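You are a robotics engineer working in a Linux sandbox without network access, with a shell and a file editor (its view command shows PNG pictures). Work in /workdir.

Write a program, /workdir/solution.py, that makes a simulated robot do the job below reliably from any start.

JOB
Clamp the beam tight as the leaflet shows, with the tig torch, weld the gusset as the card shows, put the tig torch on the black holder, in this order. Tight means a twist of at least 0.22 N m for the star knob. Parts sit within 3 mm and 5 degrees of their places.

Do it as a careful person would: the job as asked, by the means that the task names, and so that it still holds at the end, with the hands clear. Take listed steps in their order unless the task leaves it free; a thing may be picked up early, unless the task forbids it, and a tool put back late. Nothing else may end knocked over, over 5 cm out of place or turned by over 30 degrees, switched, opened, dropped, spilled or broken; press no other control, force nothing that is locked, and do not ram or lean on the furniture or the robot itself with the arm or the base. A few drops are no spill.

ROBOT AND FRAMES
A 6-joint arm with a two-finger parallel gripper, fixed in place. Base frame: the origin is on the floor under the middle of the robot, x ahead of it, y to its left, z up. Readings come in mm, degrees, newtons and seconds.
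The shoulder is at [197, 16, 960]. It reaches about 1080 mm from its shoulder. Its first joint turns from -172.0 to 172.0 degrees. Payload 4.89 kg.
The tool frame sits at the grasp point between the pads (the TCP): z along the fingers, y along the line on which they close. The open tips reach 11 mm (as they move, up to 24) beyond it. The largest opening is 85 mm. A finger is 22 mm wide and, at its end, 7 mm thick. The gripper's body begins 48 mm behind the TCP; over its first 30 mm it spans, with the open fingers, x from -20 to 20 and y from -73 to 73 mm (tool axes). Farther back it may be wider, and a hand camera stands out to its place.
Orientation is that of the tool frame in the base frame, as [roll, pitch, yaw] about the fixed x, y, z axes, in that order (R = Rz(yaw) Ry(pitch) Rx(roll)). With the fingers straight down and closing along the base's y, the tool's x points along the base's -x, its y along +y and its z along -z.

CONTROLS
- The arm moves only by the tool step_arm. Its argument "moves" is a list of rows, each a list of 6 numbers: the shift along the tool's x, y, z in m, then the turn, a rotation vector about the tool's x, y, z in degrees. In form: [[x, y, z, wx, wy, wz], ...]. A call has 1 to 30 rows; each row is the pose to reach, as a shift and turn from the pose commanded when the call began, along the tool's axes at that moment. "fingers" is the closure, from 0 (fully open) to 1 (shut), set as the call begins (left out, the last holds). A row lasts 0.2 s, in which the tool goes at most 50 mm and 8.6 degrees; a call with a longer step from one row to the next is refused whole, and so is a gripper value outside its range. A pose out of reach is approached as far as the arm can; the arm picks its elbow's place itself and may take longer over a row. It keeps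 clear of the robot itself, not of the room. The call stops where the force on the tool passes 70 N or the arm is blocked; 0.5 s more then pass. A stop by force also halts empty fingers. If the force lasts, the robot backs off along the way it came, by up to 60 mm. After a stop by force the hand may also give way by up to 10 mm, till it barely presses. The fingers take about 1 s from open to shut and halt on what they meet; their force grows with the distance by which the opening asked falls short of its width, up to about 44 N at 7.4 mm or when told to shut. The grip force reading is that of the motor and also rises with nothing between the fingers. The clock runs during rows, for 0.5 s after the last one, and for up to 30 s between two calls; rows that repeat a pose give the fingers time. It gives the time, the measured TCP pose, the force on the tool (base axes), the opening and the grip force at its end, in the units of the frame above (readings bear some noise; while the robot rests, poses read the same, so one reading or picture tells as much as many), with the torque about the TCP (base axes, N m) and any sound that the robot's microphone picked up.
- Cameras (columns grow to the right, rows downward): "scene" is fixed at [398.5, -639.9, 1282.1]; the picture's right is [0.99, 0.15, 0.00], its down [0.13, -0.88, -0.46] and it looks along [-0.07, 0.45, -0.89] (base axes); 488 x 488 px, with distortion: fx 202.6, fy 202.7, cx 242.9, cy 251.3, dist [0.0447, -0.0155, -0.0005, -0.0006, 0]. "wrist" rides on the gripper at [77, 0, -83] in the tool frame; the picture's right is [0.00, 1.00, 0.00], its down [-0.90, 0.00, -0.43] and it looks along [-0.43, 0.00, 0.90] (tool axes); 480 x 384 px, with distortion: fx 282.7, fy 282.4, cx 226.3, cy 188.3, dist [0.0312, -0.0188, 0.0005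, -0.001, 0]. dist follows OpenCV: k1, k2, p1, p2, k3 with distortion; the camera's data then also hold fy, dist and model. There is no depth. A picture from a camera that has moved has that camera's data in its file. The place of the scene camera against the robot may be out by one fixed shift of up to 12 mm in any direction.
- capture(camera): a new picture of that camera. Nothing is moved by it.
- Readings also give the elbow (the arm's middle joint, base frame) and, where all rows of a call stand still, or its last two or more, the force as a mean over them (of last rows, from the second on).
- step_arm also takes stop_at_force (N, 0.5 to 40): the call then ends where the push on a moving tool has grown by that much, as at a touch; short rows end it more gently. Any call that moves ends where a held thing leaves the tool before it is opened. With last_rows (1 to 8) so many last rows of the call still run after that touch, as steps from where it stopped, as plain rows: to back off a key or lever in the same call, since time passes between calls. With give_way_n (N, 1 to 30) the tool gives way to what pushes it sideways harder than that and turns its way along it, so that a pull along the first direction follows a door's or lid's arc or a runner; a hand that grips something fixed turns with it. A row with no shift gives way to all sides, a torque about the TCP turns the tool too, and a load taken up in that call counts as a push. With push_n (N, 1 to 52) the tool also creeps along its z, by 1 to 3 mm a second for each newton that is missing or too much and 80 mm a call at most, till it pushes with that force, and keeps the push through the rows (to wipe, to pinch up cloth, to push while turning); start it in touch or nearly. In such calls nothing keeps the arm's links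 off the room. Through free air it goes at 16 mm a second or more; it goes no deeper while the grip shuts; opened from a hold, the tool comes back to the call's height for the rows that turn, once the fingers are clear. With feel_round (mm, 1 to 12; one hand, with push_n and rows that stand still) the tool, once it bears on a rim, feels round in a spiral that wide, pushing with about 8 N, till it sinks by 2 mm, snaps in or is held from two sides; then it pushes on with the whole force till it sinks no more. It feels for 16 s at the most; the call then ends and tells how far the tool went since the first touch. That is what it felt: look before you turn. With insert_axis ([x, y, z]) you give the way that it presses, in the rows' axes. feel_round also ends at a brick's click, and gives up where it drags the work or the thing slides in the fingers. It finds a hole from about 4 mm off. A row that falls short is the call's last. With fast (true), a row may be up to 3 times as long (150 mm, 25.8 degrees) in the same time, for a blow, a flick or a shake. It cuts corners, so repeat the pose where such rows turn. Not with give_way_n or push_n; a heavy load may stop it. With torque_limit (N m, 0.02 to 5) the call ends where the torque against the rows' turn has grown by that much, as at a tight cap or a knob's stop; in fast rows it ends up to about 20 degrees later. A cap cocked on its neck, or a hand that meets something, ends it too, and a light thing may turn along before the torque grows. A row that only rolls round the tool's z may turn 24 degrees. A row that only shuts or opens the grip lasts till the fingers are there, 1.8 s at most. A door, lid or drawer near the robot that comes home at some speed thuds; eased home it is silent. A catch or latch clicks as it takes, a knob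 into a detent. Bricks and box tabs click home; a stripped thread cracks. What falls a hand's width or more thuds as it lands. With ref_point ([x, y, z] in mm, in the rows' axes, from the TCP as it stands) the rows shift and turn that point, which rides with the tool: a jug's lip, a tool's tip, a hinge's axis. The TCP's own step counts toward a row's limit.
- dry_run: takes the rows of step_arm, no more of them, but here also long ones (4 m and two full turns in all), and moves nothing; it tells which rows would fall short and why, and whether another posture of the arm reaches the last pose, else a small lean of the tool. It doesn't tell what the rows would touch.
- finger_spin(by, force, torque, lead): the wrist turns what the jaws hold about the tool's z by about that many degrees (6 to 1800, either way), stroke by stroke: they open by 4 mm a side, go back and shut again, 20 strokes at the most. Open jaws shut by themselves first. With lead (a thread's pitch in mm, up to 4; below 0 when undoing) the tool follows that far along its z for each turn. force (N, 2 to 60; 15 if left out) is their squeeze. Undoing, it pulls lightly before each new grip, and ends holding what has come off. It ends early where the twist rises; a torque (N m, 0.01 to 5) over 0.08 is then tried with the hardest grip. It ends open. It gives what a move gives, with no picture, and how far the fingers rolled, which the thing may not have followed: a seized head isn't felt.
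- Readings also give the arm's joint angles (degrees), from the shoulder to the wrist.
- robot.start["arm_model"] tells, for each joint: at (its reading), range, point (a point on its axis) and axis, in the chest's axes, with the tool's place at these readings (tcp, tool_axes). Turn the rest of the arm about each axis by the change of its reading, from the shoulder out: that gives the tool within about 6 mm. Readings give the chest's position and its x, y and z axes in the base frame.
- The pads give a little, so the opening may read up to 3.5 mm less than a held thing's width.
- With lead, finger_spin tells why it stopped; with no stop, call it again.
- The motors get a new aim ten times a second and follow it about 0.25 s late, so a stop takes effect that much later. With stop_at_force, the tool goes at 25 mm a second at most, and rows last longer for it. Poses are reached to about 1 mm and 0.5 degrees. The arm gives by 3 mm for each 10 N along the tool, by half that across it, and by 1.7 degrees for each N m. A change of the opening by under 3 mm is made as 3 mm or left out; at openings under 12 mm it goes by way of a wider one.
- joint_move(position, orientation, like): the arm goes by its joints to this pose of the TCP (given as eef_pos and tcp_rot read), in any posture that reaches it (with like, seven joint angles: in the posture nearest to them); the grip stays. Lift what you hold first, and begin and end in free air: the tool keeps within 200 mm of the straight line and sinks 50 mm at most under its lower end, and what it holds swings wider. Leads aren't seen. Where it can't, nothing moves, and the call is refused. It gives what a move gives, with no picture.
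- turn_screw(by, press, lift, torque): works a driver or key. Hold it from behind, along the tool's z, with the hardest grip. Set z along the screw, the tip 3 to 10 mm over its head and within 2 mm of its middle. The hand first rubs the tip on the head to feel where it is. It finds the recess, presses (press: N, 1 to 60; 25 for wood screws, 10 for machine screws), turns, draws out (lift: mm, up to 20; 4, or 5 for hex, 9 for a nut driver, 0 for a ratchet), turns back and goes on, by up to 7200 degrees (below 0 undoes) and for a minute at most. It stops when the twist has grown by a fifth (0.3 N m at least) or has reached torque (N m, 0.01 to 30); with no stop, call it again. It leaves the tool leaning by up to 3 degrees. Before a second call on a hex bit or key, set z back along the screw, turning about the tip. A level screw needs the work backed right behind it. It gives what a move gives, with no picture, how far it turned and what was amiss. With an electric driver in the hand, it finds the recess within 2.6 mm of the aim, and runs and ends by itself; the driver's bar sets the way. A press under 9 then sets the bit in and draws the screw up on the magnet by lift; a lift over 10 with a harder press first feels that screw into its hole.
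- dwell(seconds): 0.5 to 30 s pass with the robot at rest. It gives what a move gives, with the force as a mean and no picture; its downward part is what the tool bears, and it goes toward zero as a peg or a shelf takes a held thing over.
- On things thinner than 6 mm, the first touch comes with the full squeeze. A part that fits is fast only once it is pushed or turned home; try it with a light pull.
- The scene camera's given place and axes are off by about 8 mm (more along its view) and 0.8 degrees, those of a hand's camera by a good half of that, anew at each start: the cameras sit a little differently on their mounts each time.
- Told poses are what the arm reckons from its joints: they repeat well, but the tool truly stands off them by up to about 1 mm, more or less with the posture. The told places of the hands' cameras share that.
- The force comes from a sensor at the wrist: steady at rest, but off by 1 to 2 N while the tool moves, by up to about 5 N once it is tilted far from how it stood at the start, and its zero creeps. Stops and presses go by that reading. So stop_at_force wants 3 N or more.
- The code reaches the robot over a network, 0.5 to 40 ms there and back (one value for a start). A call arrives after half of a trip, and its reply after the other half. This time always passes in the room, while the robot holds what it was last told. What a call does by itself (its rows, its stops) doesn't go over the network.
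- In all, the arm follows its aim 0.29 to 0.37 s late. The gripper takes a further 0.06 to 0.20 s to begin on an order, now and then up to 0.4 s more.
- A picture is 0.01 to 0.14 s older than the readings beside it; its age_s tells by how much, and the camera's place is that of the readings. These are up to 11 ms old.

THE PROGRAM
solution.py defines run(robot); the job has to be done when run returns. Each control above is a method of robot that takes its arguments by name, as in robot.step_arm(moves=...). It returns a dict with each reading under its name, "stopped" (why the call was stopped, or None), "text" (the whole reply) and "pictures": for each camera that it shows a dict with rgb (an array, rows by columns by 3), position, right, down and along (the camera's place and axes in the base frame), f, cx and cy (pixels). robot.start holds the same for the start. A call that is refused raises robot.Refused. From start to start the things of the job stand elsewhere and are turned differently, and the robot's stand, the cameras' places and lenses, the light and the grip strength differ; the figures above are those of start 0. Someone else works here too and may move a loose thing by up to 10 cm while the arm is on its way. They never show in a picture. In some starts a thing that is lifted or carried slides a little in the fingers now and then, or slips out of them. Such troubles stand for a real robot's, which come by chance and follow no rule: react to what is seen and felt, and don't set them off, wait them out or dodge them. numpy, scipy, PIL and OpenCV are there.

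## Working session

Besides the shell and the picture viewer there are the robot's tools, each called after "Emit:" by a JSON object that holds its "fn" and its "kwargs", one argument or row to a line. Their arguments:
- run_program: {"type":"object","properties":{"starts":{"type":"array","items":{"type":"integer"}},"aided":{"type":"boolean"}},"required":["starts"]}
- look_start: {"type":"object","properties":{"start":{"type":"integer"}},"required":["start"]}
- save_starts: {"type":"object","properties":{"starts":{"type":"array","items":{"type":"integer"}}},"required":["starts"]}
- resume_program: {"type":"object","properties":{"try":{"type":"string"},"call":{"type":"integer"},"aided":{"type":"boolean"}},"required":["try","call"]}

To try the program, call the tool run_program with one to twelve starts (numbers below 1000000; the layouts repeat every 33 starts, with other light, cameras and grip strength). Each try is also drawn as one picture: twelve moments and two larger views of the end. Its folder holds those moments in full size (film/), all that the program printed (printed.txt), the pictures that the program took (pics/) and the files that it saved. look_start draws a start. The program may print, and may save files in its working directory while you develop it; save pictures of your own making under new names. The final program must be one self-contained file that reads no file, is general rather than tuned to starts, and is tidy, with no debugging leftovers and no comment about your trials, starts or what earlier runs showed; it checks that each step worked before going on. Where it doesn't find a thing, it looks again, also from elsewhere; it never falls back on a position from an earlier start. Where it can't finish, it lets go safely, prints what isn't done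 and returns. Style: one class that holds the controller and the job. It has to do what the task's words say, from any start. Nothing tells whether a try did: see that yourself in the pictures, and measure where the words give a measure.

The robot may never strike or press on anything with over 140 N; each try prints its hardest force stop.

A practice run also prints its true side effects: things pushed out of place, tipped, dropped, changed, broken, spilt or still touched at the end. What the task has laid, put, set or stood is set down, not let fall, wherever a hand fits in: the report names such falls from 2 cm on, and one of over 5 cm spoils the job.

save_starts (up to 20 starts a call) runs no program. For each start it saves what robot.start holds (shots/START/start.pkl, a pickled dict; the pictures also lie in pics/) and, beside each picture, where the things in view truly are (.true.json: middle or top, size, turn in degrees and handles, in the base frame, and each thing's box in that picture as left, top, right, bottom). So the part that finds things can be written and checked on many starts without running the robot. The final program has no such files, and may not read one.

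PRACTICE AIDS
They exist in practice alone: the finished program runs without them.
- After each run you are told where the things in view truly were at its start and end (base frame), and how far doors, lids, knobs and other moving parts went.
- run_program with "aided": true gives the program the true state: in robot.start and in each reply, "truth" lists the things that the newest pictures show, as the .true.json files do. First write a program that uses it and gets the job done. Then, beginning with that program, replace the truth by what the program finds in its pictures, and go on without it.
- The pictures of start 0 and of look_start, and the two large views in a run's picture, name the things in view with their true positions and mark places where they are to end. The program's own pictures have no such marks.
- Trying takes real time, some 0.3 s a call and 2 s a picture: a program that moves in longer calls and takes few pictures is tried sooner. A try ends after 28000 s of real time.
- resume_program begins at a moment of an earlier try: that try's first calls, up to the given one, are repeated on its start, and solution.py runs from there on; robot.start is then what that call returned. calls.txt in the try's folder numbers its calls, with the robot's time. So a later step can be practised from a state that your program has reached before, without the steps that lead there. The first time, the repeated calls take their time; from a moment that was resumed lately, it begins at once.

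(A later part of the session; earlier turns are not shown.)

```bash
cd /workdir && cat src/b_arm.py src/b2_cell.py
```

```text
# ------------------------------------------------------------------------------------ the robot

SHOULDER = np.array([60.0, 0.0, 960.0])
UPPER_ARM, FOREARM, SIDE_STEP, WRIST_STEP, TOOL_LENGTH = 425.0, 392.0, 134.0, 100.0, 242.0
JOINT_LOW = np.array([-165.0, -90.0, 10.0, -60.0, 20.0, -171.0])
JOINT_HIGH = np.array([165.0, 108.0, 160.0, 218.0, 143.0, 171.0])
LEAST_PAN = -105.0
ARM_RADIUS, FULL_OPENING = 61.0, 85.0


def joints_for(tool):
    """The elbow-up joint angles for a tool pose in the base frame, or None if out of reach."""
    x_axis, z_axis = tool[:3, 0], tool[:3, 2]
    wrist = tool[:3, 3] - TOOL_LENGTH * z_axis - SHOULDER
    radius = np.hypot(wrist[0], wrist[1])
    if radius < 2 * SIDE_STEP:
        return None
    pan = np.arctan2(wrist[1], wrist[0]) - np.arcsin(SIDE_STEP / radius)
    out, side = np.array([np.cos(pan), np.sin(pan), 0]), np.array([-np.sin(pan), np.cos(pan), 0])
    step = unit(np.cross(z_axis, side))
    inner = wrist - WRIST_STEP * step
    cosine = ((inner @ out) ** 2 + inner[2] ** 2 - UPPER_ARM ** 2 - FOREARM ** 2) / (2 * UPPER_ARM * FOREARM)
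    if abs(cosine) > 1:
        return None
    elbow = np.arccos(cosine)
    lift = np.arctan2(inner @ out, inner[2]) - np.arctan2(FOREARM * np.sin(elbow), UPPER_ARM + FOREARM * cosine)
    pitch = lift + elbow + np.arctan2(step[2], step @ out)
    roll = np.arctan2(-x_axis @ np.cross(z_axis, step), -x_axis @ step)
    q = np.degrees([pan, lift, elbow, pitch, np.arccos(z_axis @ side), roll])
    return q if np.all((q > JOINT_LOW) & (q < JOINT_HIGH)) else None


def posture(q):
    """The tool pose at these joint angles, and the middles of balls that wrap forearm and wrist."""
    elbow = shift(*SHOULDER) @ turn(z=q[0]) @ turn(y=q[1]) @ shift(z=UPPER_ARM) @ turn(y=q[2])
    wrist = elbow @ shift(z=FOREARM) @ turn(y=-q[3]) @ shift(y=SIDE_STEP)
    flange = wrist @ shift(x=WRIST_STEP) @ turn(x=90 - q[4]) @ turn(y=180) @ turn(z=q[5])
    centres = np.vstack([apply(elbow, [(0, 7, z) for z in np.linspace(0, FOREARM, 8)]),
                         apply(wrist, [(0, -90, 0), (0, -45, 0), (-20, 0, 0), (50, 0, 0)]),
                         apply(flange, [(0, 0, -20), (0, 0, 30), (0, 0, 70)])])
    return flange @ shift(z=TOOL_LENGTH), centres


def tip_depth(opening):
    """How far the fingertips reach beyond the TCP: they swing on links 57 mm long."""
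    return np.sqrt(57.1 ** 2 - (opening / 2 - 5.2) ** 2) - 32.8


def hand_blocks(opening):
    """The hand as boxes (x0, x1, y0, y1, z0, z1) in the tool frame, pads first."""
    y, tip = opening / 2, tip_depth(opening)
    finger = [(-11, 11, y, y + 7.5, tip - 38, tip),
              (-9, 9, y + 7.5, y + 10, tip - 38, tip - 4),
              (-9, 9, y + 10, y + 14, tip - 38, tip - 11),
              (-16, 16, y, y + 35, tip - 62, tip - 38)]
    fingers = [b for x0, x1, y0, y1, z0, z1 in finger
               for b in ((x0, x1, y0, y1, z0, z1), (x0, x1, -y1, -y0, z0, z1))]
    span = min(75, y + 58)
    return fingers + [(-20, 20, -span, span, -100, min(-45, tip - 56)), (-39, 39, -39, 39, -175, -104),
                      (-59, -30, -21, 21, -126, -86), (39, 63, -10, 10, -130, -104),
                      (61, 101, -22, 22, -120, -80)]


def skin(block, step):
    """Points all over the faces of a box."""
    axes = [np.linspace(lo, hi, max(2, int(np.ceil((hi - lo) / step)) + 1))
            for lo, hi in zip(block[::2], block[1::2])]
    points = np.stack(np.meshgrid(*axes), -1).reshape(-1, 3)
    return points[((points == block[::2]) | (points == block[1::2])).any(1)]


@lru_cache(maxsize=None)
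def hand_points(opening):
    blocks = hand_blocks(opening)
    return np.vstack([skin(b, 5.5) for b in blocks[:6]] + [skin(b, 12) for b in blocks[6:]])


def solids_near(shapes, low, high):
    """The planes, corners and bounds of those solids of the shapes that reach into a box."""
    return [(shape.solids[k], shape.corners[k], shape.bounds[k]) for shape in shapes
            for k in np.flatnonzero(((shape.bounds[:, 0] < high) & (shape.bounds[:, 1] > low)).all(1))]


def clearance(points, shapes, radius=0.0):
    """The least distance, up to 30 mm, from balls round these points to the shapes."""
    least, columns = 30.0, points.T.copy()
    low, high = columns.min(1, initial=np.inf), columns.max(1, initial=-np.inf)
    for planes, _, (lo, hi) in solids_near(shapes, low - radius - least, high + radius + least):
        gap = np.maximum(lo[:, None] - columns, columns - hi[:, None]).max(0)
        near = gap < least + radius
        if near.any():
            least = min(least, np.maximum((planes[:, :3] @ columns[:, near] - planes[:, 3:]).max(0), gap[near]).min() - radius)
    return least


def hand_clearance(tool, opening, shapes):
    """The least distance from the hand to the shapes."""
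    points = apply(tool, hand_points(round(opening)))
    corners = [c for _, c, _ in solids_near(shapes, points.min(0) - 30, points.max(0) + 30)]
    corners = apply(inv(tool), np.vstack(corners + [np.zeros((0, 3))])).T.copy()
    blocks = np.array(hand_blocks(opening))[..., None]
    poke = np.maximum(blocks[:, ::2] - corners, corners - blocks[:, 1::2]).max(1).min(initial=30)
    return min(poke, clearance(points, shapes))


# ------------------------------------------------------------------------------ the jig and kit

BENCH = -18.0
BENCH_AREA = (-251.5, 480.0, -545.0, 590.0)
HOLES = np.array([(50.5, 130), (50.5, -130), (-29.2, 169), (-29.2, -169), (-50.5, 130), (-50.5, -130)])
RINGS = join(*(marking(circle(radius, 24, x, y), 0) for x, y in HOLES for radius in (5.5, 8.1, 11.4)))
MIDDLE, STUD, BLOCK = 8.5, 105.0, 145.0
LENGTHWAYS = turn(x=90)


def mirrored(*shapes):
    """The shapes and their mirror images across the middle of the jig."""
    return join(*shapes, *(placed(s, np.diag([1.0, -1, 1, 1])) for s in shapes))


def beam(x, y, z0, z1, bevel):
    """A box that reaches x and y to either side, with its long edges bevelled."""
    half = [(x - bevel, z0), (x, z0 + bevel), (x, z1 - bevel), (x - bevel, z1)]
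    section = half + [(-a, b) for a, b in half[::-1]]
    return placed(loft([(section, -y), (section, y)]), LENGTHWAYS)


JIG = join(box(-76, 76, -200, 200, BENCH, 0), box(59, 76, -125, -100, 0, 10), mirrored(
    lathe([(4, 0), (4, 45)], MIDDLE, STUD), box(-15, 32, BLOCK - 8.5, BLOCK + 8.5, 0, 16), box(-15, 32, 34, 46, 0, 21),
    box(-4, 21, 46, 52, 0, 27.5), box(24.5, 48, 161, 169, 0, 19),
    lathe([(8, 0), (8, 7)], 64, 187), lathe([(8, 0), (8, 7)], -64, 187)))
SOCKETS = np.vstack([HOLES, list(product((23.5, 73.5), (275, 330, 385)))])
PIN_RACK = join(box(2.5, 93.5, 250, 410, BENCH, 1), *(marking(circle(6, 16, x, y), 1) for x, y in SOCKETS[6:]))
BAR_RACK = join(box(-145, -108, -102, 142, BENCH, -16),
                *(box(x, x + 12.5, y, y + 24, BENCH, -2) for x in (-144.5, -121) for y in (-102, 118)))
HOLDER = join(box(-185, -130, -379, -245, BENCH, -12),
              *(box(-177, -136, y, y + 12, BENCH, 66) for y in (-267, -369)),
              *(box(-168, -145, y, y + 15, 39, 52) for y in (-255, -384)))
PLACARDS = join(loft([(oblong(185, 480, 110, 575), BENCH), (oblong(345, 480, 110, 575), 290)], step=99),
                loft([(oblong(215, 480, -185, 110), BENCH), (oblong(345, 480, -185, 110), 230)], step=99))
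WELDER = join(box(246, 520, -441, -301, BENCH, 186), box(255, 520, -390, -352, 186, 240), box(226, 246, -428, -388, 75, 115),
              *(box(223, 246, y - 14, y + 14, 9, 37) for y in (-332, -408)))
LEAD = join(cable(7, (-156.5, -400, 60), (-156.5, -440, 52), (-153, -473, 28), (-125, -508, -3), (-85, -539, -15), (10, -555, -15)),
            cable(7, (228, -408, 23), (190, -413, 16), (150, -429, -8), (134, -452, -15), (155, -485, -15), (250, -487, -15)))
SURROUNDINGS = [PLACARDS, WELDER, LEAD]
FIXTURES = [JIG, PIN_RACK, BAR_RACK, HOLDER]
BENCH_TOP = marking(oblong(*BENCH_AREA), BENCH)

TORCH_HOME = flat(-156.5, -312, 60)
TORCH_HEAD = shift(0, 101.5, -58.3) @ turn(x=11.8)
TORCH = outlined(join(
    rounded_box(11, 61, 10.5, 4), *(placed(lathe(p), LENGTHWAYS) for p in ([(6.5, -84), (6.5, -61)], [(6, 61), (6, 74)])),
    *(placed(lathe(p), TORCH_HEAD) for p in ([(0.3, 0), (1, 2), (1, 5)], [(4.7, 5), (5.3, 27)],
                                             [(5.3, 27), (8.3, 36), (8.7, 70)], [(5, 70), (5, 92)]))))

PIN = join(lathe([(3.5, 0), (5, 2), (5, 14)]), lathe([(8, 14), (8, 39), (5, 45)]))
TUBE = join(beam(12.5, 160, 0, 25, 1.2),
            *(placed(marking(oblong(-10.5, 10.5, 2, 23), 160), turn(z=a) @ LENGTHWAYS) for a in (0, 180)))
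BAR = box(-4, 4, -160, 160, 0, 25)
CHANNEL = [(-12.5, 0), (-9.5, 0), (-9.5, 22), (9.5, 22), (9.5, 0), (12.5, 0), (12.5, 25), (-12.5, 25)]
RIB = filled(placed(loft([(CHANNEL, -24), (CHANNEL, 24)]), LENGTHWAYS),
             box(-12.5, -9.5, -24, 24, 0, 25), box(9.5, 12.5, -24, 24, 0, 25), box(-12.5, 12.5, -24, 24, 22, 25))
GUSSET = join(box(-24, 24, -45, 45, 0, 4), lathe([(10, 4), (10, 26)]), marking(circle(4.5), 26))
STRAP = join(box(-11, 11, -48, 48, 0, 12), marking(circle(5), 12))
STAR = circle(1, 60) * (13.6 + 4.3 * np.abs(np.cos(np.arange(60) * np.pi / 10)) ** 1.3)[:, None]
KNOB = join(lathe([(8.5, 0), (8.5, 11)]), marking(circle(4.3), 25),
            filled(loft([(STAR, 11), (STAR, 25)], smooth=True), loft([(circle(13, 12), z) for z in (11, 25)]),
                   *(loft([(circle(3.6, 8, x, y), z) for z in (11, 25)]) for x, y in circle(13.6, 6))))


def handle(point, way, width, bite, cost=0.0):
    """A place to pinch: the closing line's middle and way (an azimuth or UP), and how far the pads should reach below it."""
    across = UP if way is UP else turn(z=way)[:3, 0]
    return Record(point=np.array(point, float), across=across, width=width, bite=bite, cost=cost)


def resting(shape, pose):
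    """The pose of a shape, turned like this, that lies on the level z = 0 over the origin."""
    corners = apply(pose, np.vstack(shape.corners))
    middle = (corners.min(0) + corners.max(0)) / 2
    return shift(-middle[0], -middle[1], -corners[:, 2].min()) @ pose


def kind(name, shape, colour, period, most_tilt, handles, places, entry, falls=(), leanings=(), doubles=()):
    """A sort of part.

    period is the angle about z after which it looks the same, most_tilt how far from upright it can seem to be,
    and entry how far above its place it can first meet the jig. falls are the other ways in which it can be
    laid down, leanings those in which it is often found, and doubles the turns after which it looks much the same.
    """
    corners, s = np.vstack(shape.corners), shape.samples[::3]
    middle = (corners.min(0) + corners.max(0)) / 2
    rests = [np.eye(4)] + [resting(shape, turn(*way)) for way in (*falls, *leanings)]
    return Record(name=name, shape=shape, colour=colour, period=period, turns=[turn(z=a) for a in range(0, 360, period)],
                  most_tilt=most_tilt, handles=handles, places=places, entry=entry, rests=rests, landings=rests[:1 + len(falls)],
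                  doubles=[about(middle, turn(*way)) for way in doubles], middle=middle, reach=np.ptp(corners, axis=0).max() / 2,
                  long=np.ptp(corners[:, 1]) > 200, inner=s[:, :3] - 2.5 * unit(s[:, 6:9] + s[:, 9:12]))


# Colours against the bench's grey: log(red / green) and log(blue / green), and how far each may stray.
SHINY, STEEL = (-0.055, 0.04, 0.035, 0.16), (0.075, 0.0, 0.045, 0.07)
YELLOW, RED, BLUE = (0.07, -0.58, 0.2, 0.24), (0.95, 0.0, 0.4, 0.3), (-0.5, 0.6, 0.4, 0.4)
PINS = kind("pin", PIN, SHINY, 15, 130,
            [handle((0, 0, z), a, 16, 6, cost) for a in range(0, 180, 15) for z, cost in ((26, 0), (31, 0.6))],
            [flat(x, y, -14) for x, y in HOLES], 14, falls=[(0, 90)], leanings=[(0, 75), (0, 60)])
ALONG = [((0, y, z), bite, abs(y) / 6 + cost) for y in (0, 12, -12, 24, -24)
         for z, bite, cost in ((12.5, 8, 0), (19, 8, 2.6), (22, 2, 6))]
TUBES = kind("square tube", TUBE, STEEL, 180, 45, [handle(p, 0, 25, bite, cost) for p, bite, cost in ALONG], [flat(-29, 0, 0)], 31)
BARS = kind("flat bar", BAR, STEEL, 180, 90, [handle(p, 0, 8, bite, cost) for p, bite, cost in ALONG] + [handle((0, 0, 12.5), UP, 25, 2)],
            [flat(37.5, 0, 0)], 31, falls=[(0, 90)])
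RIBS = kind("rib", RIB, STEEL, 180, 180,
            [handle((0, y, 18), 0, 25, 7, abs(y) / 8) for y in (0, 10, -10)]
            + [handle((0, 0, z), 90, 48, 8, 1) for z in (18, 12.5)] + [handle((0, 0, 12.5), UP, 25, 8, 1)],
            [flat(MIDDLE, y, 0, 90) for y in (BLOCK, -BLOCK)], 25,
            falls=[(0, 90), (90, 0), (0, 180)], doubles=[(0, 90), (0, 180), (0, -90)])
GUSSETS = kind("gusset", GUSSET, STEEL, 180, 70, [handle((0, 0, 17), a, 20, 8, 0.3 * (a % 90 > 0)) for a in range(0, 180, 15)],
               [flat(MIDDLE, 0, 21)], 7)
STRAPS = kind("strap", STRAP, YELLOW, 180, 90,
              [handle((0, y, 6), 0, 22, 4, abs(y) / 12) for y in (0, 18, -18, 36, -36)] + [handle((0, 0, 6), UP, 12, 2)],
              [flat(MIDDLE, y, 25, 90) for y in (STUD, -STUD)], 20, falls=[(0, 50), (0, 90)])
KNOBS = kind("star knob", KNOB, RED, 60, 180, [handle((0, 0, 19), a, 35, 8, 1.5 * (a % 60 == 0)) for a in range(0, 180, 30)],
             [flat(MIDDLE, y, 37) for y in (STUD, -STUD)], 8,
             falls=[(90, 0), (0, 180)], leanings=[(58, 0)], doubles=[(0, 0, 20), (0, 0, -20)])
TORCHES = kind("tig torch", TORCH, BLUE, 360, 100, [handle((0, y, 0), 0, 22, 8, (24 - y) / 12) for y in (24, 12, 0)],
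               [TORCH_HOME], 18, falls=[(0, 90), (0, -90)])
TORCHES.inner = TORCHES.inner[np.abs(TORCHES.inner[:, 1]) < 58]
KIT = PINS, TUBES, BARS, RIBS, GUSSETS, STRAPS, KNOBS


def thing(of_kind, pose, upset=False):
    """A part in a pose. One that is upset has had a fall or a knock, and may lie in any way and on anything."""
    if of_kind is PINS and fallen(pose):
        pose = pose @ turn(z=np.degrees(np.arctan2(-pose[2, 1], -pose[2, 0])))
    return Record(kind=of_kind, pose=pose, body=placed(of_kind.shape, pose), upset=upset, measured=0)


def attitudes(of_kind):
    """Poses that between them come near to every way in which a part can lie or lean."""
    k, corners = np.arange(4000), np.vstack(of_kind.shape.corners) - of_kind.middle
    heights, angles = np.linspace(1, np.cos(np.radians(of_kind.most_tilt)), len(k)), k * np.pi * (3 - 5 ** 0.5)
    ups = np.c_[np.c_[np.cos(angles), np.sin(angles)] * np.sqrt(1 - heights ** 2)[:, None], heights]
    ups = ups[np.abs(ups[:, 1]) * of_kind.reach < 34]
    poses, gaps = list(of_kind.rests), np.full(len(ups), np.inf)
    for pose in poses:
        for t in of_kind.turns:
            gaps = np.minimum(gaps, np.abs((ups - (pose @ t)[2, :3]) @ corners[::1 + len(corners) // 60].T).max(1))
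        if pose is poses[-1] and gaps.max() > (5.5 if of_kind is not TORCHES else 16):
            poses.append(resting(of_kind.shape, aligning(ups[gaps.argmax()], UP)))
    return poses


def middle_of(part):
    return apply(part.pose, part.kind.middle)


def edge_room(part):
    """How far a part keeps from the edges of the bench."""
    corners = np.vstack(part.body.corners)[:, :2]
    return min((corners - BENCH_AREA[::2]).min(), (BENCH_AREA[1::2] - corners).min())


def landings(part):
    """The ways to lay a part down, each turned as little as can be: those nearer to upright, and last as it lies."""
    angle, poses = lambda pose: apart(pose, part.pose)[1], []
    for rest in part.kind.landings:
        spins = [(part.pose @ inv(rest @ t), rest @ t) for t in part.kind.turns]
        poses.append(min((turn(z=np.degrees(np.arctan2(s[1, 0] - s[0, 1], s[0, 0] + s[1, 1]))) @ pose for s, pose in spins), key=angle))
    as_it_lies = min(poses, key=angle)
    return [pose for pose in poses if pose[2, 2] > as_it_lies[2, 2] + 0.1 and part.kind is not PINS] + [as_it_lies]


def grip_at(part, pinch, flip, lean, bite, skew, cost):
    """The tool's pose, and the part's pose in the tool, for one way to take a part by a handle."""
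    across, point = part.pose[:3, :3] @ pinch.across, apply(part.pose, pinch.point)
    sine, cosine = abs(np.sin(np.radians(lean))), np.cos(np.radians(lean))
    inward = min(22, bite / max(sine, 1e-6)) / 2
    tool = hand(*point, np.degrees(np.arctan2(across[1], across[0])) + 90 + flip, lean)
    tool = tool @ shift(np.sign(lean) * (11 - inward), 0, (bite - inward * sine) / cosine - tip_depth(pinch.width))
    tool = about(point, aligning(across * [1, 1, 0], across)) @ tool
    return Record(tool=about(point, turn(z=skew)) @ tool, hold=inv(tool) @ part.pose, width=pinch.width, skew=skew, cost=cost)


def grips(part, skews=(0,), lean_step=10):
    """The ways to take a part, best first.

    A skew grip comes down turned against the part, and the closing fingers draw the part square.
    """
    slopes = [(h, abs(part.pose[2, :3] @ h.across)) for h in part.kind.handles]
    ways = [(h, flip, lean, h.bite - less, skew, h.cost + 10 * slope ** 2 + 0.4 * less + (lean / 30) ** 2 + abs(skew) / 8)
            for (h, slope), flip, lean, less, skew in product(slopes, (0, 180), np.arange(-60, 61, lean_step), (0, 2, 4, 6), skews)
            if h.bite - less >= 2 and slope < (0.2 if part.kind is PINS else 0.72)]
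    return (grip_at(part, *way) for way in sorted(ways, key=lambda way: way[-1]))
```

```bash
cd /workdir && cat src/c_see.py
```

```text
# --------------------------------------------------------------------------------------- seeing
# A view holds an undistorted picture, the camera's pose and a mask of what the hand leaves free.


def straightened(picture):
    """The picture without lens distortion, scaled so that its light parts are about 1."""
    f, cx, cy = picture["f"], picture["cx"], picture["cy"]
    lens = np.array([[f, 0, cx], [0, picture.get("fy", f), cy], [0, 0, 1]])
    ideal = np.array([[f, 0, cx], [0, f, cy], [0, 0, 1]])
    rgb = np.asarray(picture["rgb"], np.float32)
    maps = cv2.initUndistortRectifyMap(lens, np.asarray(picture.get("dist", np.zeros(5)), float), None, ideal,
                                       rgb.shape[1::-1], cv2.CV_32FC1)
    image = cv2.remap(rgb, *maps, cv2.INTER_CUBIC, borderMode=cv2.BORDER_REPLICATE)
    return cv2.GaussianBlur(image, (0, 0), 0.6) / np.float32(max(np.percentile(rgb[:220].mean(2), 80), 20))


def pixels(view, local):
    """Where points given in the camera's frame lie in the picture."""
    return local[..., :2] / np.maximum(local[..., 2:], 1.0) * view.f + view.centre


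def project(view, points):
    return pixels(view, apply(inv(view.pose), points))


def sample(image, uv, outside=0.0):
    """Reads an image at an array of pixel positions with two or more leading axes."""
    uv = np.asarray(uv, np.float32)
    values = cv2.remap(image, uv.reshape(len(uv), -1, 2), None, cv2.INTER_LINEAR,
                       borderMode=cv2.BORDER_CONSTANT, borderValue=(outside,) * 3)
    return values.reshape(uv.shape[:-1] + image.shape[2:])


def free_mask(view, margin):
    """1 where the picture shows the room, 0 where it shows the hand and along its border."""
    mask = np.zeros(view.image.shape[:2], np.uint8)
    for block in hand_blocks(view.opening)[:9]:
        corners = project(view, apply(view.tool, list(product(block[:2], block[2:4], block[4:]))))
        cv2.fillConvexPoly(mask, cv2.convexHull(np.clip(corners, -3000, 3000).round().astype(np.int32)), 1)
    mask[[0, -1]] = mask[:, [0, -1]] = 1
    return (cv2.distanceTransform(1 - mask, cv2.DIST_L2, 3) > margin).astype(np.float32)


def level_grid(x0, x1, y0, y1, z, step):
    x, y = np.meshgrid(np.arange(x0, x1, step), np.arange(y0, y1, step), indexing="ij")
    return np.stack([x, y, np.full_like(x, z, dtype=float)], -1)


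def peaks(score, floor, spacing, most):
    """The indices of the highest local maxima of a map."""
    tops = np.argwhere((score >= ndimage.maximum_filter(score, spacing)) & (score > floor))
    return [tuple(t) for t in tops[np.argsort(-score[tuple(tops.T)])][:most]]


def facing(shape, eye):
    """The edge samples that show from a point, and which of them are on the outline."""
    s = shape.samples
    first, second = (((eye - s[:, :3]) * s[:, k:k + 3]).sum(1) > 0 for k in (6, 9))
    keep = (first != second) | (first & second & (s[:, 12] == 0))
    keep[keep] = ~hidden(s[keep, :3], eye, shape.solids)
    return s[keep], (first != second)[keep]


def edge_matches(view, shape, relative, blockers, reach):
    """Pairs the shape's visible edge samples with the picture's edges up to reach pixels off."""
    s, outline = facing(shape, inv(relative)[:3, 3])
    local = apply(relative, s[:, :3])
    keep = (sample(view.free, pixels(view, local)[None])[0] > 0.99) & (local[:, 2] > 20)
    keep[keep] = ~hidden(apply(view.pose, local[keep]), view.pose[:3, 3], blockers, 0.0)
    s, outline, local = s[keep], outline[keep], local[keep]
    if len(s) < 3:
        return None
    uv = pixels(view, local)
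    along = pixels(view, local + s[:, 3:6] @ relative[:3, :3].T) - uv
    length = np.linalg.norm(along, axis=1) * local[:, 2] / view.f
    along = unit(along)
    normal = along[:, ::-1] * [1, -1]
    offsets = np.arange(-reach - 1, reach + 1.01, 0.5)
    line = uv[:, None] + offsets[:, None] * normal[:, None]
    profile = sum(sample(view.edges, line + k * along[:, None]) for k in (-1.2, 0, 1.2)) / 3
    slope = np.linalg.norm(profile[:, 2:] - profile[:, :-2], axis=2)
    before, middle, after = slope[:, :-2], slope[:, 1:-1], slope[:, 2:]
    merit = (middle >= before) * (middle > after) * middle ** 0.6 * np.exp(-(offsets[2:-2] / reach) ** 2)
    best = np.arange(len(s)), merit.argmax(1)
    bend = np.maximum(2 * middle[best] - before[best] - after[best], 1e-6)
    offset = offsets[2:-2][best[1]] + np.clip(0.25 * (after[best] - before[best]) / bend, -0.25, 0.25)
    contrast = (merit[best] > 0) * middle[best] ** 2 / (middle[best] ** 2 + 0.03 ** 2)
    return Record(view=view, samples=s, normal=normal, goal=(uv * normal).sum(1) + offset, offset=offset,
                  contrast=contrast, share=np.minimum(length, 1) * np.where(outline, 1.0, 0.4))


def fit_edges(views, shape, locate, spread, blockers=(), reaches=(5, 4, 2.5, 1.5, 1.5)):
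    """Finds the numbers x that lay the shape, at locate(view, x) in each camera, on the pictures' edges.

    spread is how far each number is expected to stray from 0. Also gives the share of the visible
    edges that the pictures bear out, and how many samples were visible.
    """
    spread = np.asarray(spread, float)
    x = np.zeros(len(spread))
    for reach in reaches:
        found = [edge_matches(v, shape, locate(v, x), blockers, reach) for v in views]
        found = [m for m in found if m]
        if not found:
            return x, 0.0, 0.0

        def misfit(numbers):
            return np.concatenate([(pixels(m.view, apply(locate(m.view, numbers), m.samples[:, :3])) * m.normal).sum(1) - m.goal
                                   for m in found])

        share = np.concatenate([m.share for m in found])
        trust = share * np.concatenate([m.contrast for m in found])
        start = misfit(x)
        slopes = np.stack([(misfit(x + d) - start) / 0.01 for d in np.diag(0.01 * spread)], 1)
        step = np.zeros(len(x))
        for _ in range(4):
            weight = trust / (1 + ((start + slopes @ step) / (0.35 * reach)) ** 2)
            step = -np.linalg.solve(slopes.T * weight @ slopes + np.eye(len(x)), slopes.T * weight @ start + x / spread)
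        x = x + step * spread
    return x, trust @ np.exp(-(start + slopes @ step) ** 2) / share.sum(), share.sum()


def fit_pose(views, shape, pose, axes, spread, blockers=(), reaches=(5, 4, 2.5, 1.5, 1.5)):
    """Refines a pose; spread gives the leeway of three shifts along the axes and three turns about them."""
    loose, rest = np.flatnonzero(spread), inv(axes) @ pose
    moved = lambda x: axes @ untwist(np.bincount(loose, x, 6)) @ rest
    x, support, seen = fit_edges(views, shape, lambda view, x: inv(view.pose) @ moved(x),
                                 np.asarray(spread, float)[loose], blockers, reaches)
    return Record(pose=moved(x), support=support, seen=seen)


def ring_spots(view, middle, reach=420):
    """Where yellow rings with a dark middle lie on the level plane through a point."""
    step = 1.5
    grid = level_grid(middle[0] - reach, middle[0] + reach, middle[1] - reach, middle[1] + reach, middle[2], step)
    uv = project(view, grid)
    level = sample(view.image, uv)
    yellow = level[..., :2].min(2) - 0.6 * level[..., 2]
    radius = np.hypot(*np.mgrid[-10:11, -10:11]) * step
    pattern = np.where(radius < 5.5, -1.0, (radius > 8) & (radius < 11.5)).astype(np.float32)
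    score = np.pad(cv2.matchTemplate(yellow, cv2.GaussianBlur(pattern, (0, 0), 1), cv2.TM_CCOEFF_NORMED), 10)
    score *= ndimage.minimum_filter(sample(view.free, uv), 13) > 0.5
    return np.array([grid[p] for p in peaks(score, 0.55, 11, 16)]).reshape(-1, 3)


def jig_from_spots(spots, eye):
    """The jig pose that puts most holes on the spots, and their number."""
    holes, marks = HOLES @ [1, 1j], spots[:, :2] @ [1, 1j]
    best = (0, 0, None)
    for (i, j), (a, b) in product(combinations(range(len(holes)), 2), permutations(marks, 2)):
        scale = (b - a) / (holes[j] - holes[i])
        if not 0.85 < abs(scale) < 1.15:
            continue
        misses = np.abs((a + scale * (holes - holes[i]))[:, None] - marks)
        hit = misses.min(1) < 3.5
        scale, origin = np.polyfit(holes[hit], marks[misses.argmin(1)[hit]], 1)
        if (hit.sum(), -misses.min(1)[hit].sum()) > best[:2]:
            middle = eye + (np.array([origin.real, origin.imag, spots[0, 2]]) - eye) / abs(scale)
            best = hit.sum(), -misses.min(1)[hit].sum(), flat(*middle, np.angle(scale, deg=True))
    return best[2], best[0]


def ring_middle(view, point, reach):
    """The pixel at the middle of the yellow ring that lies near a point of the plate, or None."""
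    step, half = 0.4, reach + 14
    grid = level_grid(point[0] - half, point[0] + half, point[1] - half, point[1] + half, point[2], step)
    uv = project(view, grid)
    level = sample(view.image, uv)
    off_ring = np.abs(np.hypot(*np.mgrid[-34:35, -34:35]) * step - 9.75).astype(np.float32)
    band = off_ring < 3.4
    score = cv2.matchTemplate(level[..., :2].mean(2) - level[..., 2], np.clip((1.65 - off_ring) / 0.7, -1, 1),
                              cv2.TM_CCOEFF_NORMED, mask=band.astype(np.float32))
    score = np.nan_to_num(score, posinf=0, neginf=0)
    i, j = np.unravel_index(score.argmax(), score.shape)
    if score[i, j] < 0.7 or min(i, j) == 0 or max(i, j) == len(score) - 1:
        return None
    if sample(view.free, uv[i:i + 69, j:j + 69])[band].min() < 0.5:
        return None
    fine = [step * (c - a) / (4 * b - 2 * a - 2 * c) for a, b, c in (score[i - 1:i + 2, j], score[i, j - 1:j + 2])]
    return project(view, grid[i + 34, j + 34] + [*fine, 0])


def calibrated(views):
    """The jig's pose and the camera's error on its mount that best explain the rings in the views."""
    spread = np.array([8, 8, 8, 1.5, 4, 4, 5, 0.5, 0.5, 0.5])
    camera = lambda view, x: inv(flat(*x[:4])) @ view.pose @ untwist(x[4:])
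    x = np.zeros(len(spread))
    for reach in (18, 4):
        seen = [(view, hole, ring_middle(Record(**{**vars(view), "pose": camera(view, x)}), hole, reach))
                for view in views for hole in np.c_[HOLES, np.zeros(len(HOLES))]]
        seen = [s for s in seen if s[2] is not None]
        if len(seen) < 10:
            return None
        misfit = lambda x: np.ravel([pixels(view, apply(inv(camera(view, x)), hole)) - uv for view, hole, uv in seen])
        x = least_squares(lambda x: np.r_[misfit(x) / 0.3, x / spread], x, loss="soft_l1").x
    return Record(jig=flat(*x[:4]), mount=untwist(x[4:]), error=np.median(np.abs(misfit(x))), count=len(seen))
```

```bash
cd /workdir && cat src/c2_find.py
```

```text
CELL, LAYER, DIRECTIONS = 1.5, 3, 8
PINCH = shift(z=12)


def bench_grey(views):
    """The colour that the bench has in these pictures."""
    grid = level_grid(-240, 180, -480, 560, BENCH, 12)
    seen = np.vstack([sample(v.image, project(v, grid))[sample(v.free, project(v, grid)) > 0.99] for v in views])
    return np.median(seen / np.maximum(seen.mean(1, keepdims=True), 0.01), 0)


def likeness(rgb, colour, grey):
    """How near pixels come to a colour, from 0 to 1. A glint counts as shiny metal."""
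    red, green, blue = np.moveaxis(np.log(np.maximum(rgb / grey, 0.02)), -1, 0)
    near = np.exp(-((red - green - colour[0]) / colour[2]) ** 2 - ((blue - green - colour[1]) / colour[3]) ** 2)
    return np.where((colour is SHINY) & (blue > 0.33), 1, near * (green > -1.7)).astype(np.float32)


def level_maps(views, area, z, colour, grey):
    """How well the views agree, at each cell of a level, on an edge of each direction and on a colour."""
    grid = level_grid(*area, z, CELL)
    total, weights = np.zeros((DIRECTIONS + 1, *grid.shape[:2]), np.float32), np.full(grid.shape[:2], 0.3, np.float32)
    for view in views:
        local = apply(inv(view.pose), grid[::8, ::8])
        inside = np.argwhere(sample(view.free, pixels(view, local)) * (local[..., 2] < 480) > 0) * 8
        if not len(inside):
            continue
        patch = tuple(slice(max(lo - 8, 0), hi + 8) for lo, hi in zip(inside.min(0), inside.max(0)))
        local = apply(inv(view.pose), grid[patch])
        uv = pixels(view, local)
        level = sample(view.image, uv)
        weight = sample(view.free, uv) * np.minimum(300 / np.linalg.norm(local, axis=2), 1).astype(np.float32) ** 3
        dx, dy = (cv2.Sobel(level, -1, *order, scale=1 / 8) for order in ((0, 1), (1, 0)))
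        xx, yy, xy = (cv2.transform(a * b, np.ones((1, 3))) for a, b in ((dx, dx), (dy, dy), (dx, dy)))
        energy = xx + yy + 1e-9
        strength = weight * np.sqrt(energy) / (np.sqrt(energy) + 0.04)
        for k, angle in enumerate(np.arange(DIRECTIONS) * 2 * np.pi / DIRECTIONS):
            across = 0.5 + (0.5 * (yy - xx) * float(np.cos(angle)) - xy * float(np.sin(angle))) / energy
            total[k][patch] += strength * (across * across) ** 2
        total[-1][patch] += weight * likeness(cv2.blur(level, (2, 2)), colour, grey.astype(np.float32))
        weights[patch] += weight
    return np.round(255 * total / weights).astype(np.uint8)


def top_edges(shape):
    """60 samples of the level edges that show from above, shared fairly between their directions."""
    s = facing(shape, np.array([0, 0, 5000.0]))[0]
    s = s[np.abs(s[:, 5]) < 0.6]
    group = np.round(np.arctan2(s[:, 4], s[:, 3]) / np.pi * 4).astype(int) % 4
    share = np.cumsum(np.bincount(group)[group] ** -0.5)
    return s[np.searchsorted(share, (np.arange(60) + 0.5) / 60 * share[-1])]


def guesses(levels, area, of_kind, rest, floors, most):
    """The poses at which a part, lying in one way on one of these floors, best matches the maps of the levels."""
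    s = top_edges(placed(of_kind.shape, rest))
    inner = s[:, :3] - 3 * unit((s[:, 6:9] + s[:, 9:12]) * [1, 1, 0])
    solid = np.flatnonzero(np.abs(s[:, 6:9] + s[:, 9:12]).sum(1) > 0.1)[::2]
    layers, border = np.round(s[:, 2] / LAYER).astype(int), int(np.linalg.norm(s[:, :2], axis=1).max() / CELL) + 4
    maps = {k: np.pad(np.stack([levels(k + round(floor / LAYER)) for floor in floors], -1), ((0, 0), (border,) * 2, (border,) * 2, (0, 0)))
            for k in set(layers)}
    rows, columns = levels(round(floors[0] / LAYER) + layers[0]).shape[1:]

    def added(chosen, channels, points):
        total = np.zeros((rows, columns, len(floors)), np.uint16)
        for k, channel, (i, j) in zip(chosen, channels, np.round(points[:, :2] / CELL).astype(int) + border):
            total += maps[k][channel, i:i + rows, j:j + columns]
        return total * np.float32(1 / 255 / len(points))

    best, best_yaw = np.zeros((2, rows, columns, len(floors)), np.float32)
    for yaw in np.arange(0, 360 if tilt(rest) > 0.1 else of_kind.period, min(170 / of_kind.reach, 15)):
        ways = np.round((np.degrees(np.arctan2(s[:, 4], s[:, 3])) + yaw) / 180 * DIRECTIONS).astype(int) % DIRECTIONS
        edges = added(layers, ways, apply(turn(z=yaw), s[:, :3]))
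        score = edges * (0.2 + added(layers[solid], [-1] * len(solid), apply(turn(z=yaw), inner[solid])))
        best_yaw[score > best] = yaw
        best = np.maximum(best, score)
    return [(best[i, j, k], flat(area[0] + i * CELL, area[2] + j * CELL, floors[k], best_yaw[i, j, k]) @ rest)
            for i, j, k in peaks(best, 0.1, (11, 11, 1), most)]


def without(view, bodies, outlines=()):
    """The view with these bodies, and the edges of those outlines, masked out."""
    mask = np.zeros(view.free.shape, np.uint8)
    for corners in (c for body in bodies for c in body.corners):
        local = apply(inv(view.pose), corners)
        if local[:, 2].min() > 10:
            cv2.fillConvexPoly(mask, cv2.convexHull(pixels(view, local).round().astype(np.int32)), 1)
    for shape in outlines:
        local = apply(inv(view.pose), facing(shape, view.pose[:3, 3])[0][:, :3])
        for uv in pixels(view, local[local[:, 2] > 10]).round().astype(int).tolist():
            cv2.circle(mask, uv, 1, 1, -1)
    return Record(**{**vars(view), "free": view.free * (1 - cv2.dilate(mask, np.ones((3, 3))))})


def clear_of(view, points, blockers):
    """Which points the view shows."""
    local = apply(inv(view.pose), points)
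    shown = (sample(view.free, pixels(view, local)[None])[0] > 0.99) & (local[:, 2] > 20)
    shown[shown] = ~hidden(points[shown], view.pose[:3, 3], blockers, 0.0)
    return shown


def best_views(views, points, count):
    """The views that show these points largest."""
    merits = [clear_of(v, points, ()) @ np.linalg.norm(points - v.pose[:3, 3], axis=1) ** -2.0 for v in views]
    return {k for k in np.argsort(merits)[-count:] if merits[k] > 0.1 * max(merits)}


def examine(views, of_kind, pose, spread, others, grey, reaches=(5, 4, 2.5, 1.5, 1.5)):
    """Fits a part to the best views, and rates how well its edges and its colour are borne out."""
    middle, inner = apply(pose, of_kind.middle), apply(pose, of_kind.inner)
    pieces = [inner[of_kind.inner[:, 1] * side > 120] for side in (1, -1)] if of_kind.long else []
    views = [views[k] for k in best_views(views, inner, 5 - len(pieces)).union(*(best_views(views, p, 3) for p in pieces))]
    blockers = [planes for planes, _, _ in solids_near(others, middle - of_kind.reach - 70, middle + of_kind.reach + 70)]
    fit = fit_pose(views, of_kind.shape, pose, shift(*middle), spread, blockers, reaches)
    top = apply(fit.pose, of_kind.inner[inner[:, 2] >= np.percentile(inner[:, 2], 75 * (of_kind is PINS))])
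    colours = [sample(v.image, project(v, top)[None])[0][clear_of(v, top, blockers)] for v in views]
    fit.colour = likeness(np.vstack(colours + [np.zeros((1, 3))]), of_kind.colour, grey).mean()
    fit.merit = (fit.seen > 15) * fit.support * (0.5 + fit.colour)
    fit.sure = fit.merit > 0.42
    return fit


def leeway(of_kind, pose, rise=0.0, rock=0.0):
    """How far a part may be off a pose: three shifts and three turns."""
    swing = min(150 / of_kind.reach, 10)
    return [3, 3, rise, rock * swing, rock * swing, 0 if of_kind is PINS and not fallen(pose) else swing]


def by_its_ends(views, shape, pose):
    """The pose of a long part, moved along its length to where its ends show best."""
    ends = shape_of(shape.samples[np.abs(shape.samples[:, 1]) > 145], shape.solids, shape.corners)
    views = [views[k] for y in (-160, 160) for k in best_views(views, apply(pose, [(0, y - 20, 12), (0, y + 20, 12)]), 3)]
    fits = [fit_pose(views, ends, pose @ shift(y=y), pose, [0, 4, 0, 0, 0, 0], reaches=(4, 2, 1.5)) for y in range(-24, 25, 6)]
    return max(fits, key=lambda f: f.support).pose


def lowest(shape, pose):
    return apply(pose, np.vstack(shape.corners))[:, 2].min()


def refined(views, of_kind, pose, others, grey):
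    """The fit of a part as it lies on the level, or tilted where it leans or that is clearly better."""
    leaning = np.abs(pose[2, :3]).max() < 0.9999
    level = examine(views, of_kind, pose, leeway(of_kind, pose, 1 + 2 * leaning, leaning), others, grey)
    if level.support < 0.27:
        return level
    if of_kind.long:
        level = examine(views, of_kind, by_its_ends(views, of_kind.shape, level.pose), leeway(of_kind, pose, 1.0), others, grey)
    tilted = examine(views, of_kind, level.pose, leeway(of_kind, pose, 3.0, 1.0), others, grey)
    if leaning:
        tilted.merit -= 0.06
        return tilted
    hover = lowest(of_kind.shape, level.pose) - BENCH
    if hover < 1.3:
        level = examine(views, of_kind, shift(z=-hover) @ level.pose, leeway(of_kind, pose), others, grey, reaches=(2, 1.5))
    better = tilted.support > level.support + 0.1 and lowest(of_kind.shape, tilted.pose) > BENCH - 1.5
    return tilted if better and apart(tilted.pose, level.pose)[1] > (1.5 if of_kind.long else 6) else level


def truest(views, of_kind, fit, others, grey):
    """Of a fit and its doubles, the one for which the pictures hold most evidence."""
    fits = [examine(views, of_kind, fit.pose @ double, leeway(of_kind, fit.pose), others, grey, (3, 1.5, 1.5)) for double in of_kind.doubles]
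    return max([fit] + fits, key=lambda f: (f.support - 0.4) * f.seen)


def fit_held(view, shape, hold, spread=(1, 0.1, 1, 0, 2, 0), reaches=(2.5, 1.5, 1.5)):
    """Refines the pose of a shape in the tool frame."""
    fit = fit_pose([view], shape, view.tool @ hold, view.tool @ PINCH, spread, (), reaches)
    fit.hold = inv(view.tool) @ fit.pose
    return fit


def landmarks(view, shape, hold):
    """The fit of those edges of a held part that show well and would betray a slide, or None if they are too few."""
    rough = fit_held(view, shape, hold, np.ones(6), (4, 2.5, 1.5))
    found = edge_matches(view, shape, inv(view.pose) @ rough.pose, (), 2.0)
    if found is None:
        return None
    keep = (found.contrast > 0.6) & (np.abs(found.offset) < 1.2) & (np.abs(found.samples[:, 3:6] @ hold[1, :3]) > 0.45)
    marks = shape_of(found.samples[keep], shape.solids, shape.corners)
    fit = fit_held(view, marks, rough.hold)
    return Record(shape=marks, **vars(fit)) if fit.seen > 5 else None


def slide_in_hand(view, marks):
    """How a held part has slid and swung between the pads since its landmarks were noted, or None if it hasn't."""
    best = fit_held(view, marks.shape, marks.hold)
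    most = best.support + 0.15
    for (x, z), swing in product(((0, 0), (0, 4), (3, 0), (-3, 0)), (0, 4, -4, 8, -8, 13, -13)):
        fit = fit_held(view, marks.shape, shift(x, 0, z) @ about(PINCH[:3, 3], turn(y=swing)) @ marks.hold, reaches=(5, 3, 1.5, 1.5))
        merit = fit.support - np.abs(twist(inv(PINCH) @ fit.hold @ inv(marks.hold) @ PINCH)) @ [0.01, 0, 0.005, 0, 0.003, 0]
        if merit > most and fit.seen > 0.6 * marks.seen:
            best, most = fit, merit
    corners = np.vstack(marks.shape.corners)
    moved = np.linalg.norm(apply(best.hold, corners) - apply(marks.hold, corners), axis=1).max()
    return untwist(twist(best.hold @ inv(marks.hold)) * [1, 0, 1, 0, 1, 0]) if best.support > 0.3 and moved > 2 else None


def dimmed(view):
    """The view without glints, which drown the faint outline of a lying pin."""
    local = cv2.medianBlur(np.clip(128 * view.image, 0, 255).astype(np.uint8), 41) / np.float32(128)
    return Record(**{**vars(view), "edges": np.minimum(view.image, 1.1 * local)})


def overlap(part, shapes):
    """How deep a part lies in the shapes. The spigot of a pin in a hole doesn't count."""
    inner = np.vstack([part.kind.inner, part.kind.middle])
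    if part.kind is PINS and np.linalg.norm(SOCKETS - part.pose[:2, 3], axis=1).min() < 3:
        inner = inner[inner[:, 2] > 16]
    return -clearance(apply(part.pose, inner), shapes, 2.0)


def likeliest(options, of_kind, count, each):
    """The poses of the count best guesses, with no more than each of them at one spot."""
    poses, spots = [], np.zeros((0, 3))
    for _, pose in sorted(options, key=lambda guess: -guess[0]):
        spot = apply(pose, of_kind.middle)
        if len(poses) < count and (np.linalg.norm((spots - spot)[:, :2], axis=1) < 15).sum() < each:
            poses, spots = poses + [pose], np.vstack([spots, spot])
    return poses


def find_parts(views, area, wanted, known, grey, anywhere=False):
    """Finds the wanted parts (a list of kinds) besides the known things.

    As a rule they are taken to lie on the bench; with anywhere they may as well lean, or lie on other things.
    """
    found, bodies, outlines = [], [t.body for t in known], [PIN_RACK, BAR_RACK, BENCH_TOP]
    if anywhere:
        views, blockers = [without(v, [], outlines + bodies + [JIG, RINGS, HOLDER]) for v in views], FIXTURES + bodies
    else:
        views, blockers = [without(v, bodies + [JIG, HOLDER], outlines) for v in views], []
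    for of_kind, upright in product((TORCHES, STRAPS, KNOBS, GUSSETS, TUBES, BARS, RIBS, PINS), (False,) if anywhere else (True, False)):
        missing = sum(k is of_kind for k in wanted) - sum(t.kind is of_kind for t in found)
        if missing <= 0:
            continue
        clean = [without(v, [t.body for t in found]) for v in views]
        dim = lru_cache(None)(lambda: [dimmed(v) for v in clean])
        levels = lru_cache(None)(lambda k: level_maps(clean, area, k * LAYER, of_kind.colour, grey))
        rests = attitudes(of_kind) if anywhere else of_kind.rests[:1] if upright else of_kind.rests[1:]
        floors = np.arange(BENCH, 40, 6) if anywhere else [BENCH] + [BENCH + 5] * (of_kind is PINS and upright)
        options = [g for rest in rests for g in guesses(levels, area, of_kind, rest, floors, 2 * missing + 4)]
        fits = [refined(dim() if of_kind is PINS and fallen(pose) else clean, of_kind, pose, blockers, grey)
                for pose in likeliest(options, of_kind, 2 * missing + (26 if anywhere else 7), 12)]
        for fit in sorted(fits, key=lambda f: -f.merit):
            part = thing(of_kind, fit.pose, anywhere)
            depth, height = overlap(part, FIXTURES + [t.body for t in known + found]), lowest(of_kind.shape, fit.pose) - BENCH
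            good = missing and fit.sure and depth < 4 and height > -3 and (height < 3 or depth > -8)
            if DEBUG: DEBUG('   ', of_kind.name, apply(fit.pose, of_kind.middle).round(), round(np.degrees(np.arccos(np.clip(fit.pose[2, 2], -1, 1)))), round(yaw_of(fit.pose @ turn(y=-90 * (tilt(fit.pose) > 10)))), f'{fit.support:.2f} {fit.colour:.2f} {fit.seen:.0f}', round(depth, 1), good)
            if good:
                found.append(thing(of_kind, truest(clean, of_kind, fit, blockers, grey).pose, True) if anywhere else part)
                missing -= 1
    return found
DEBUG = None
```

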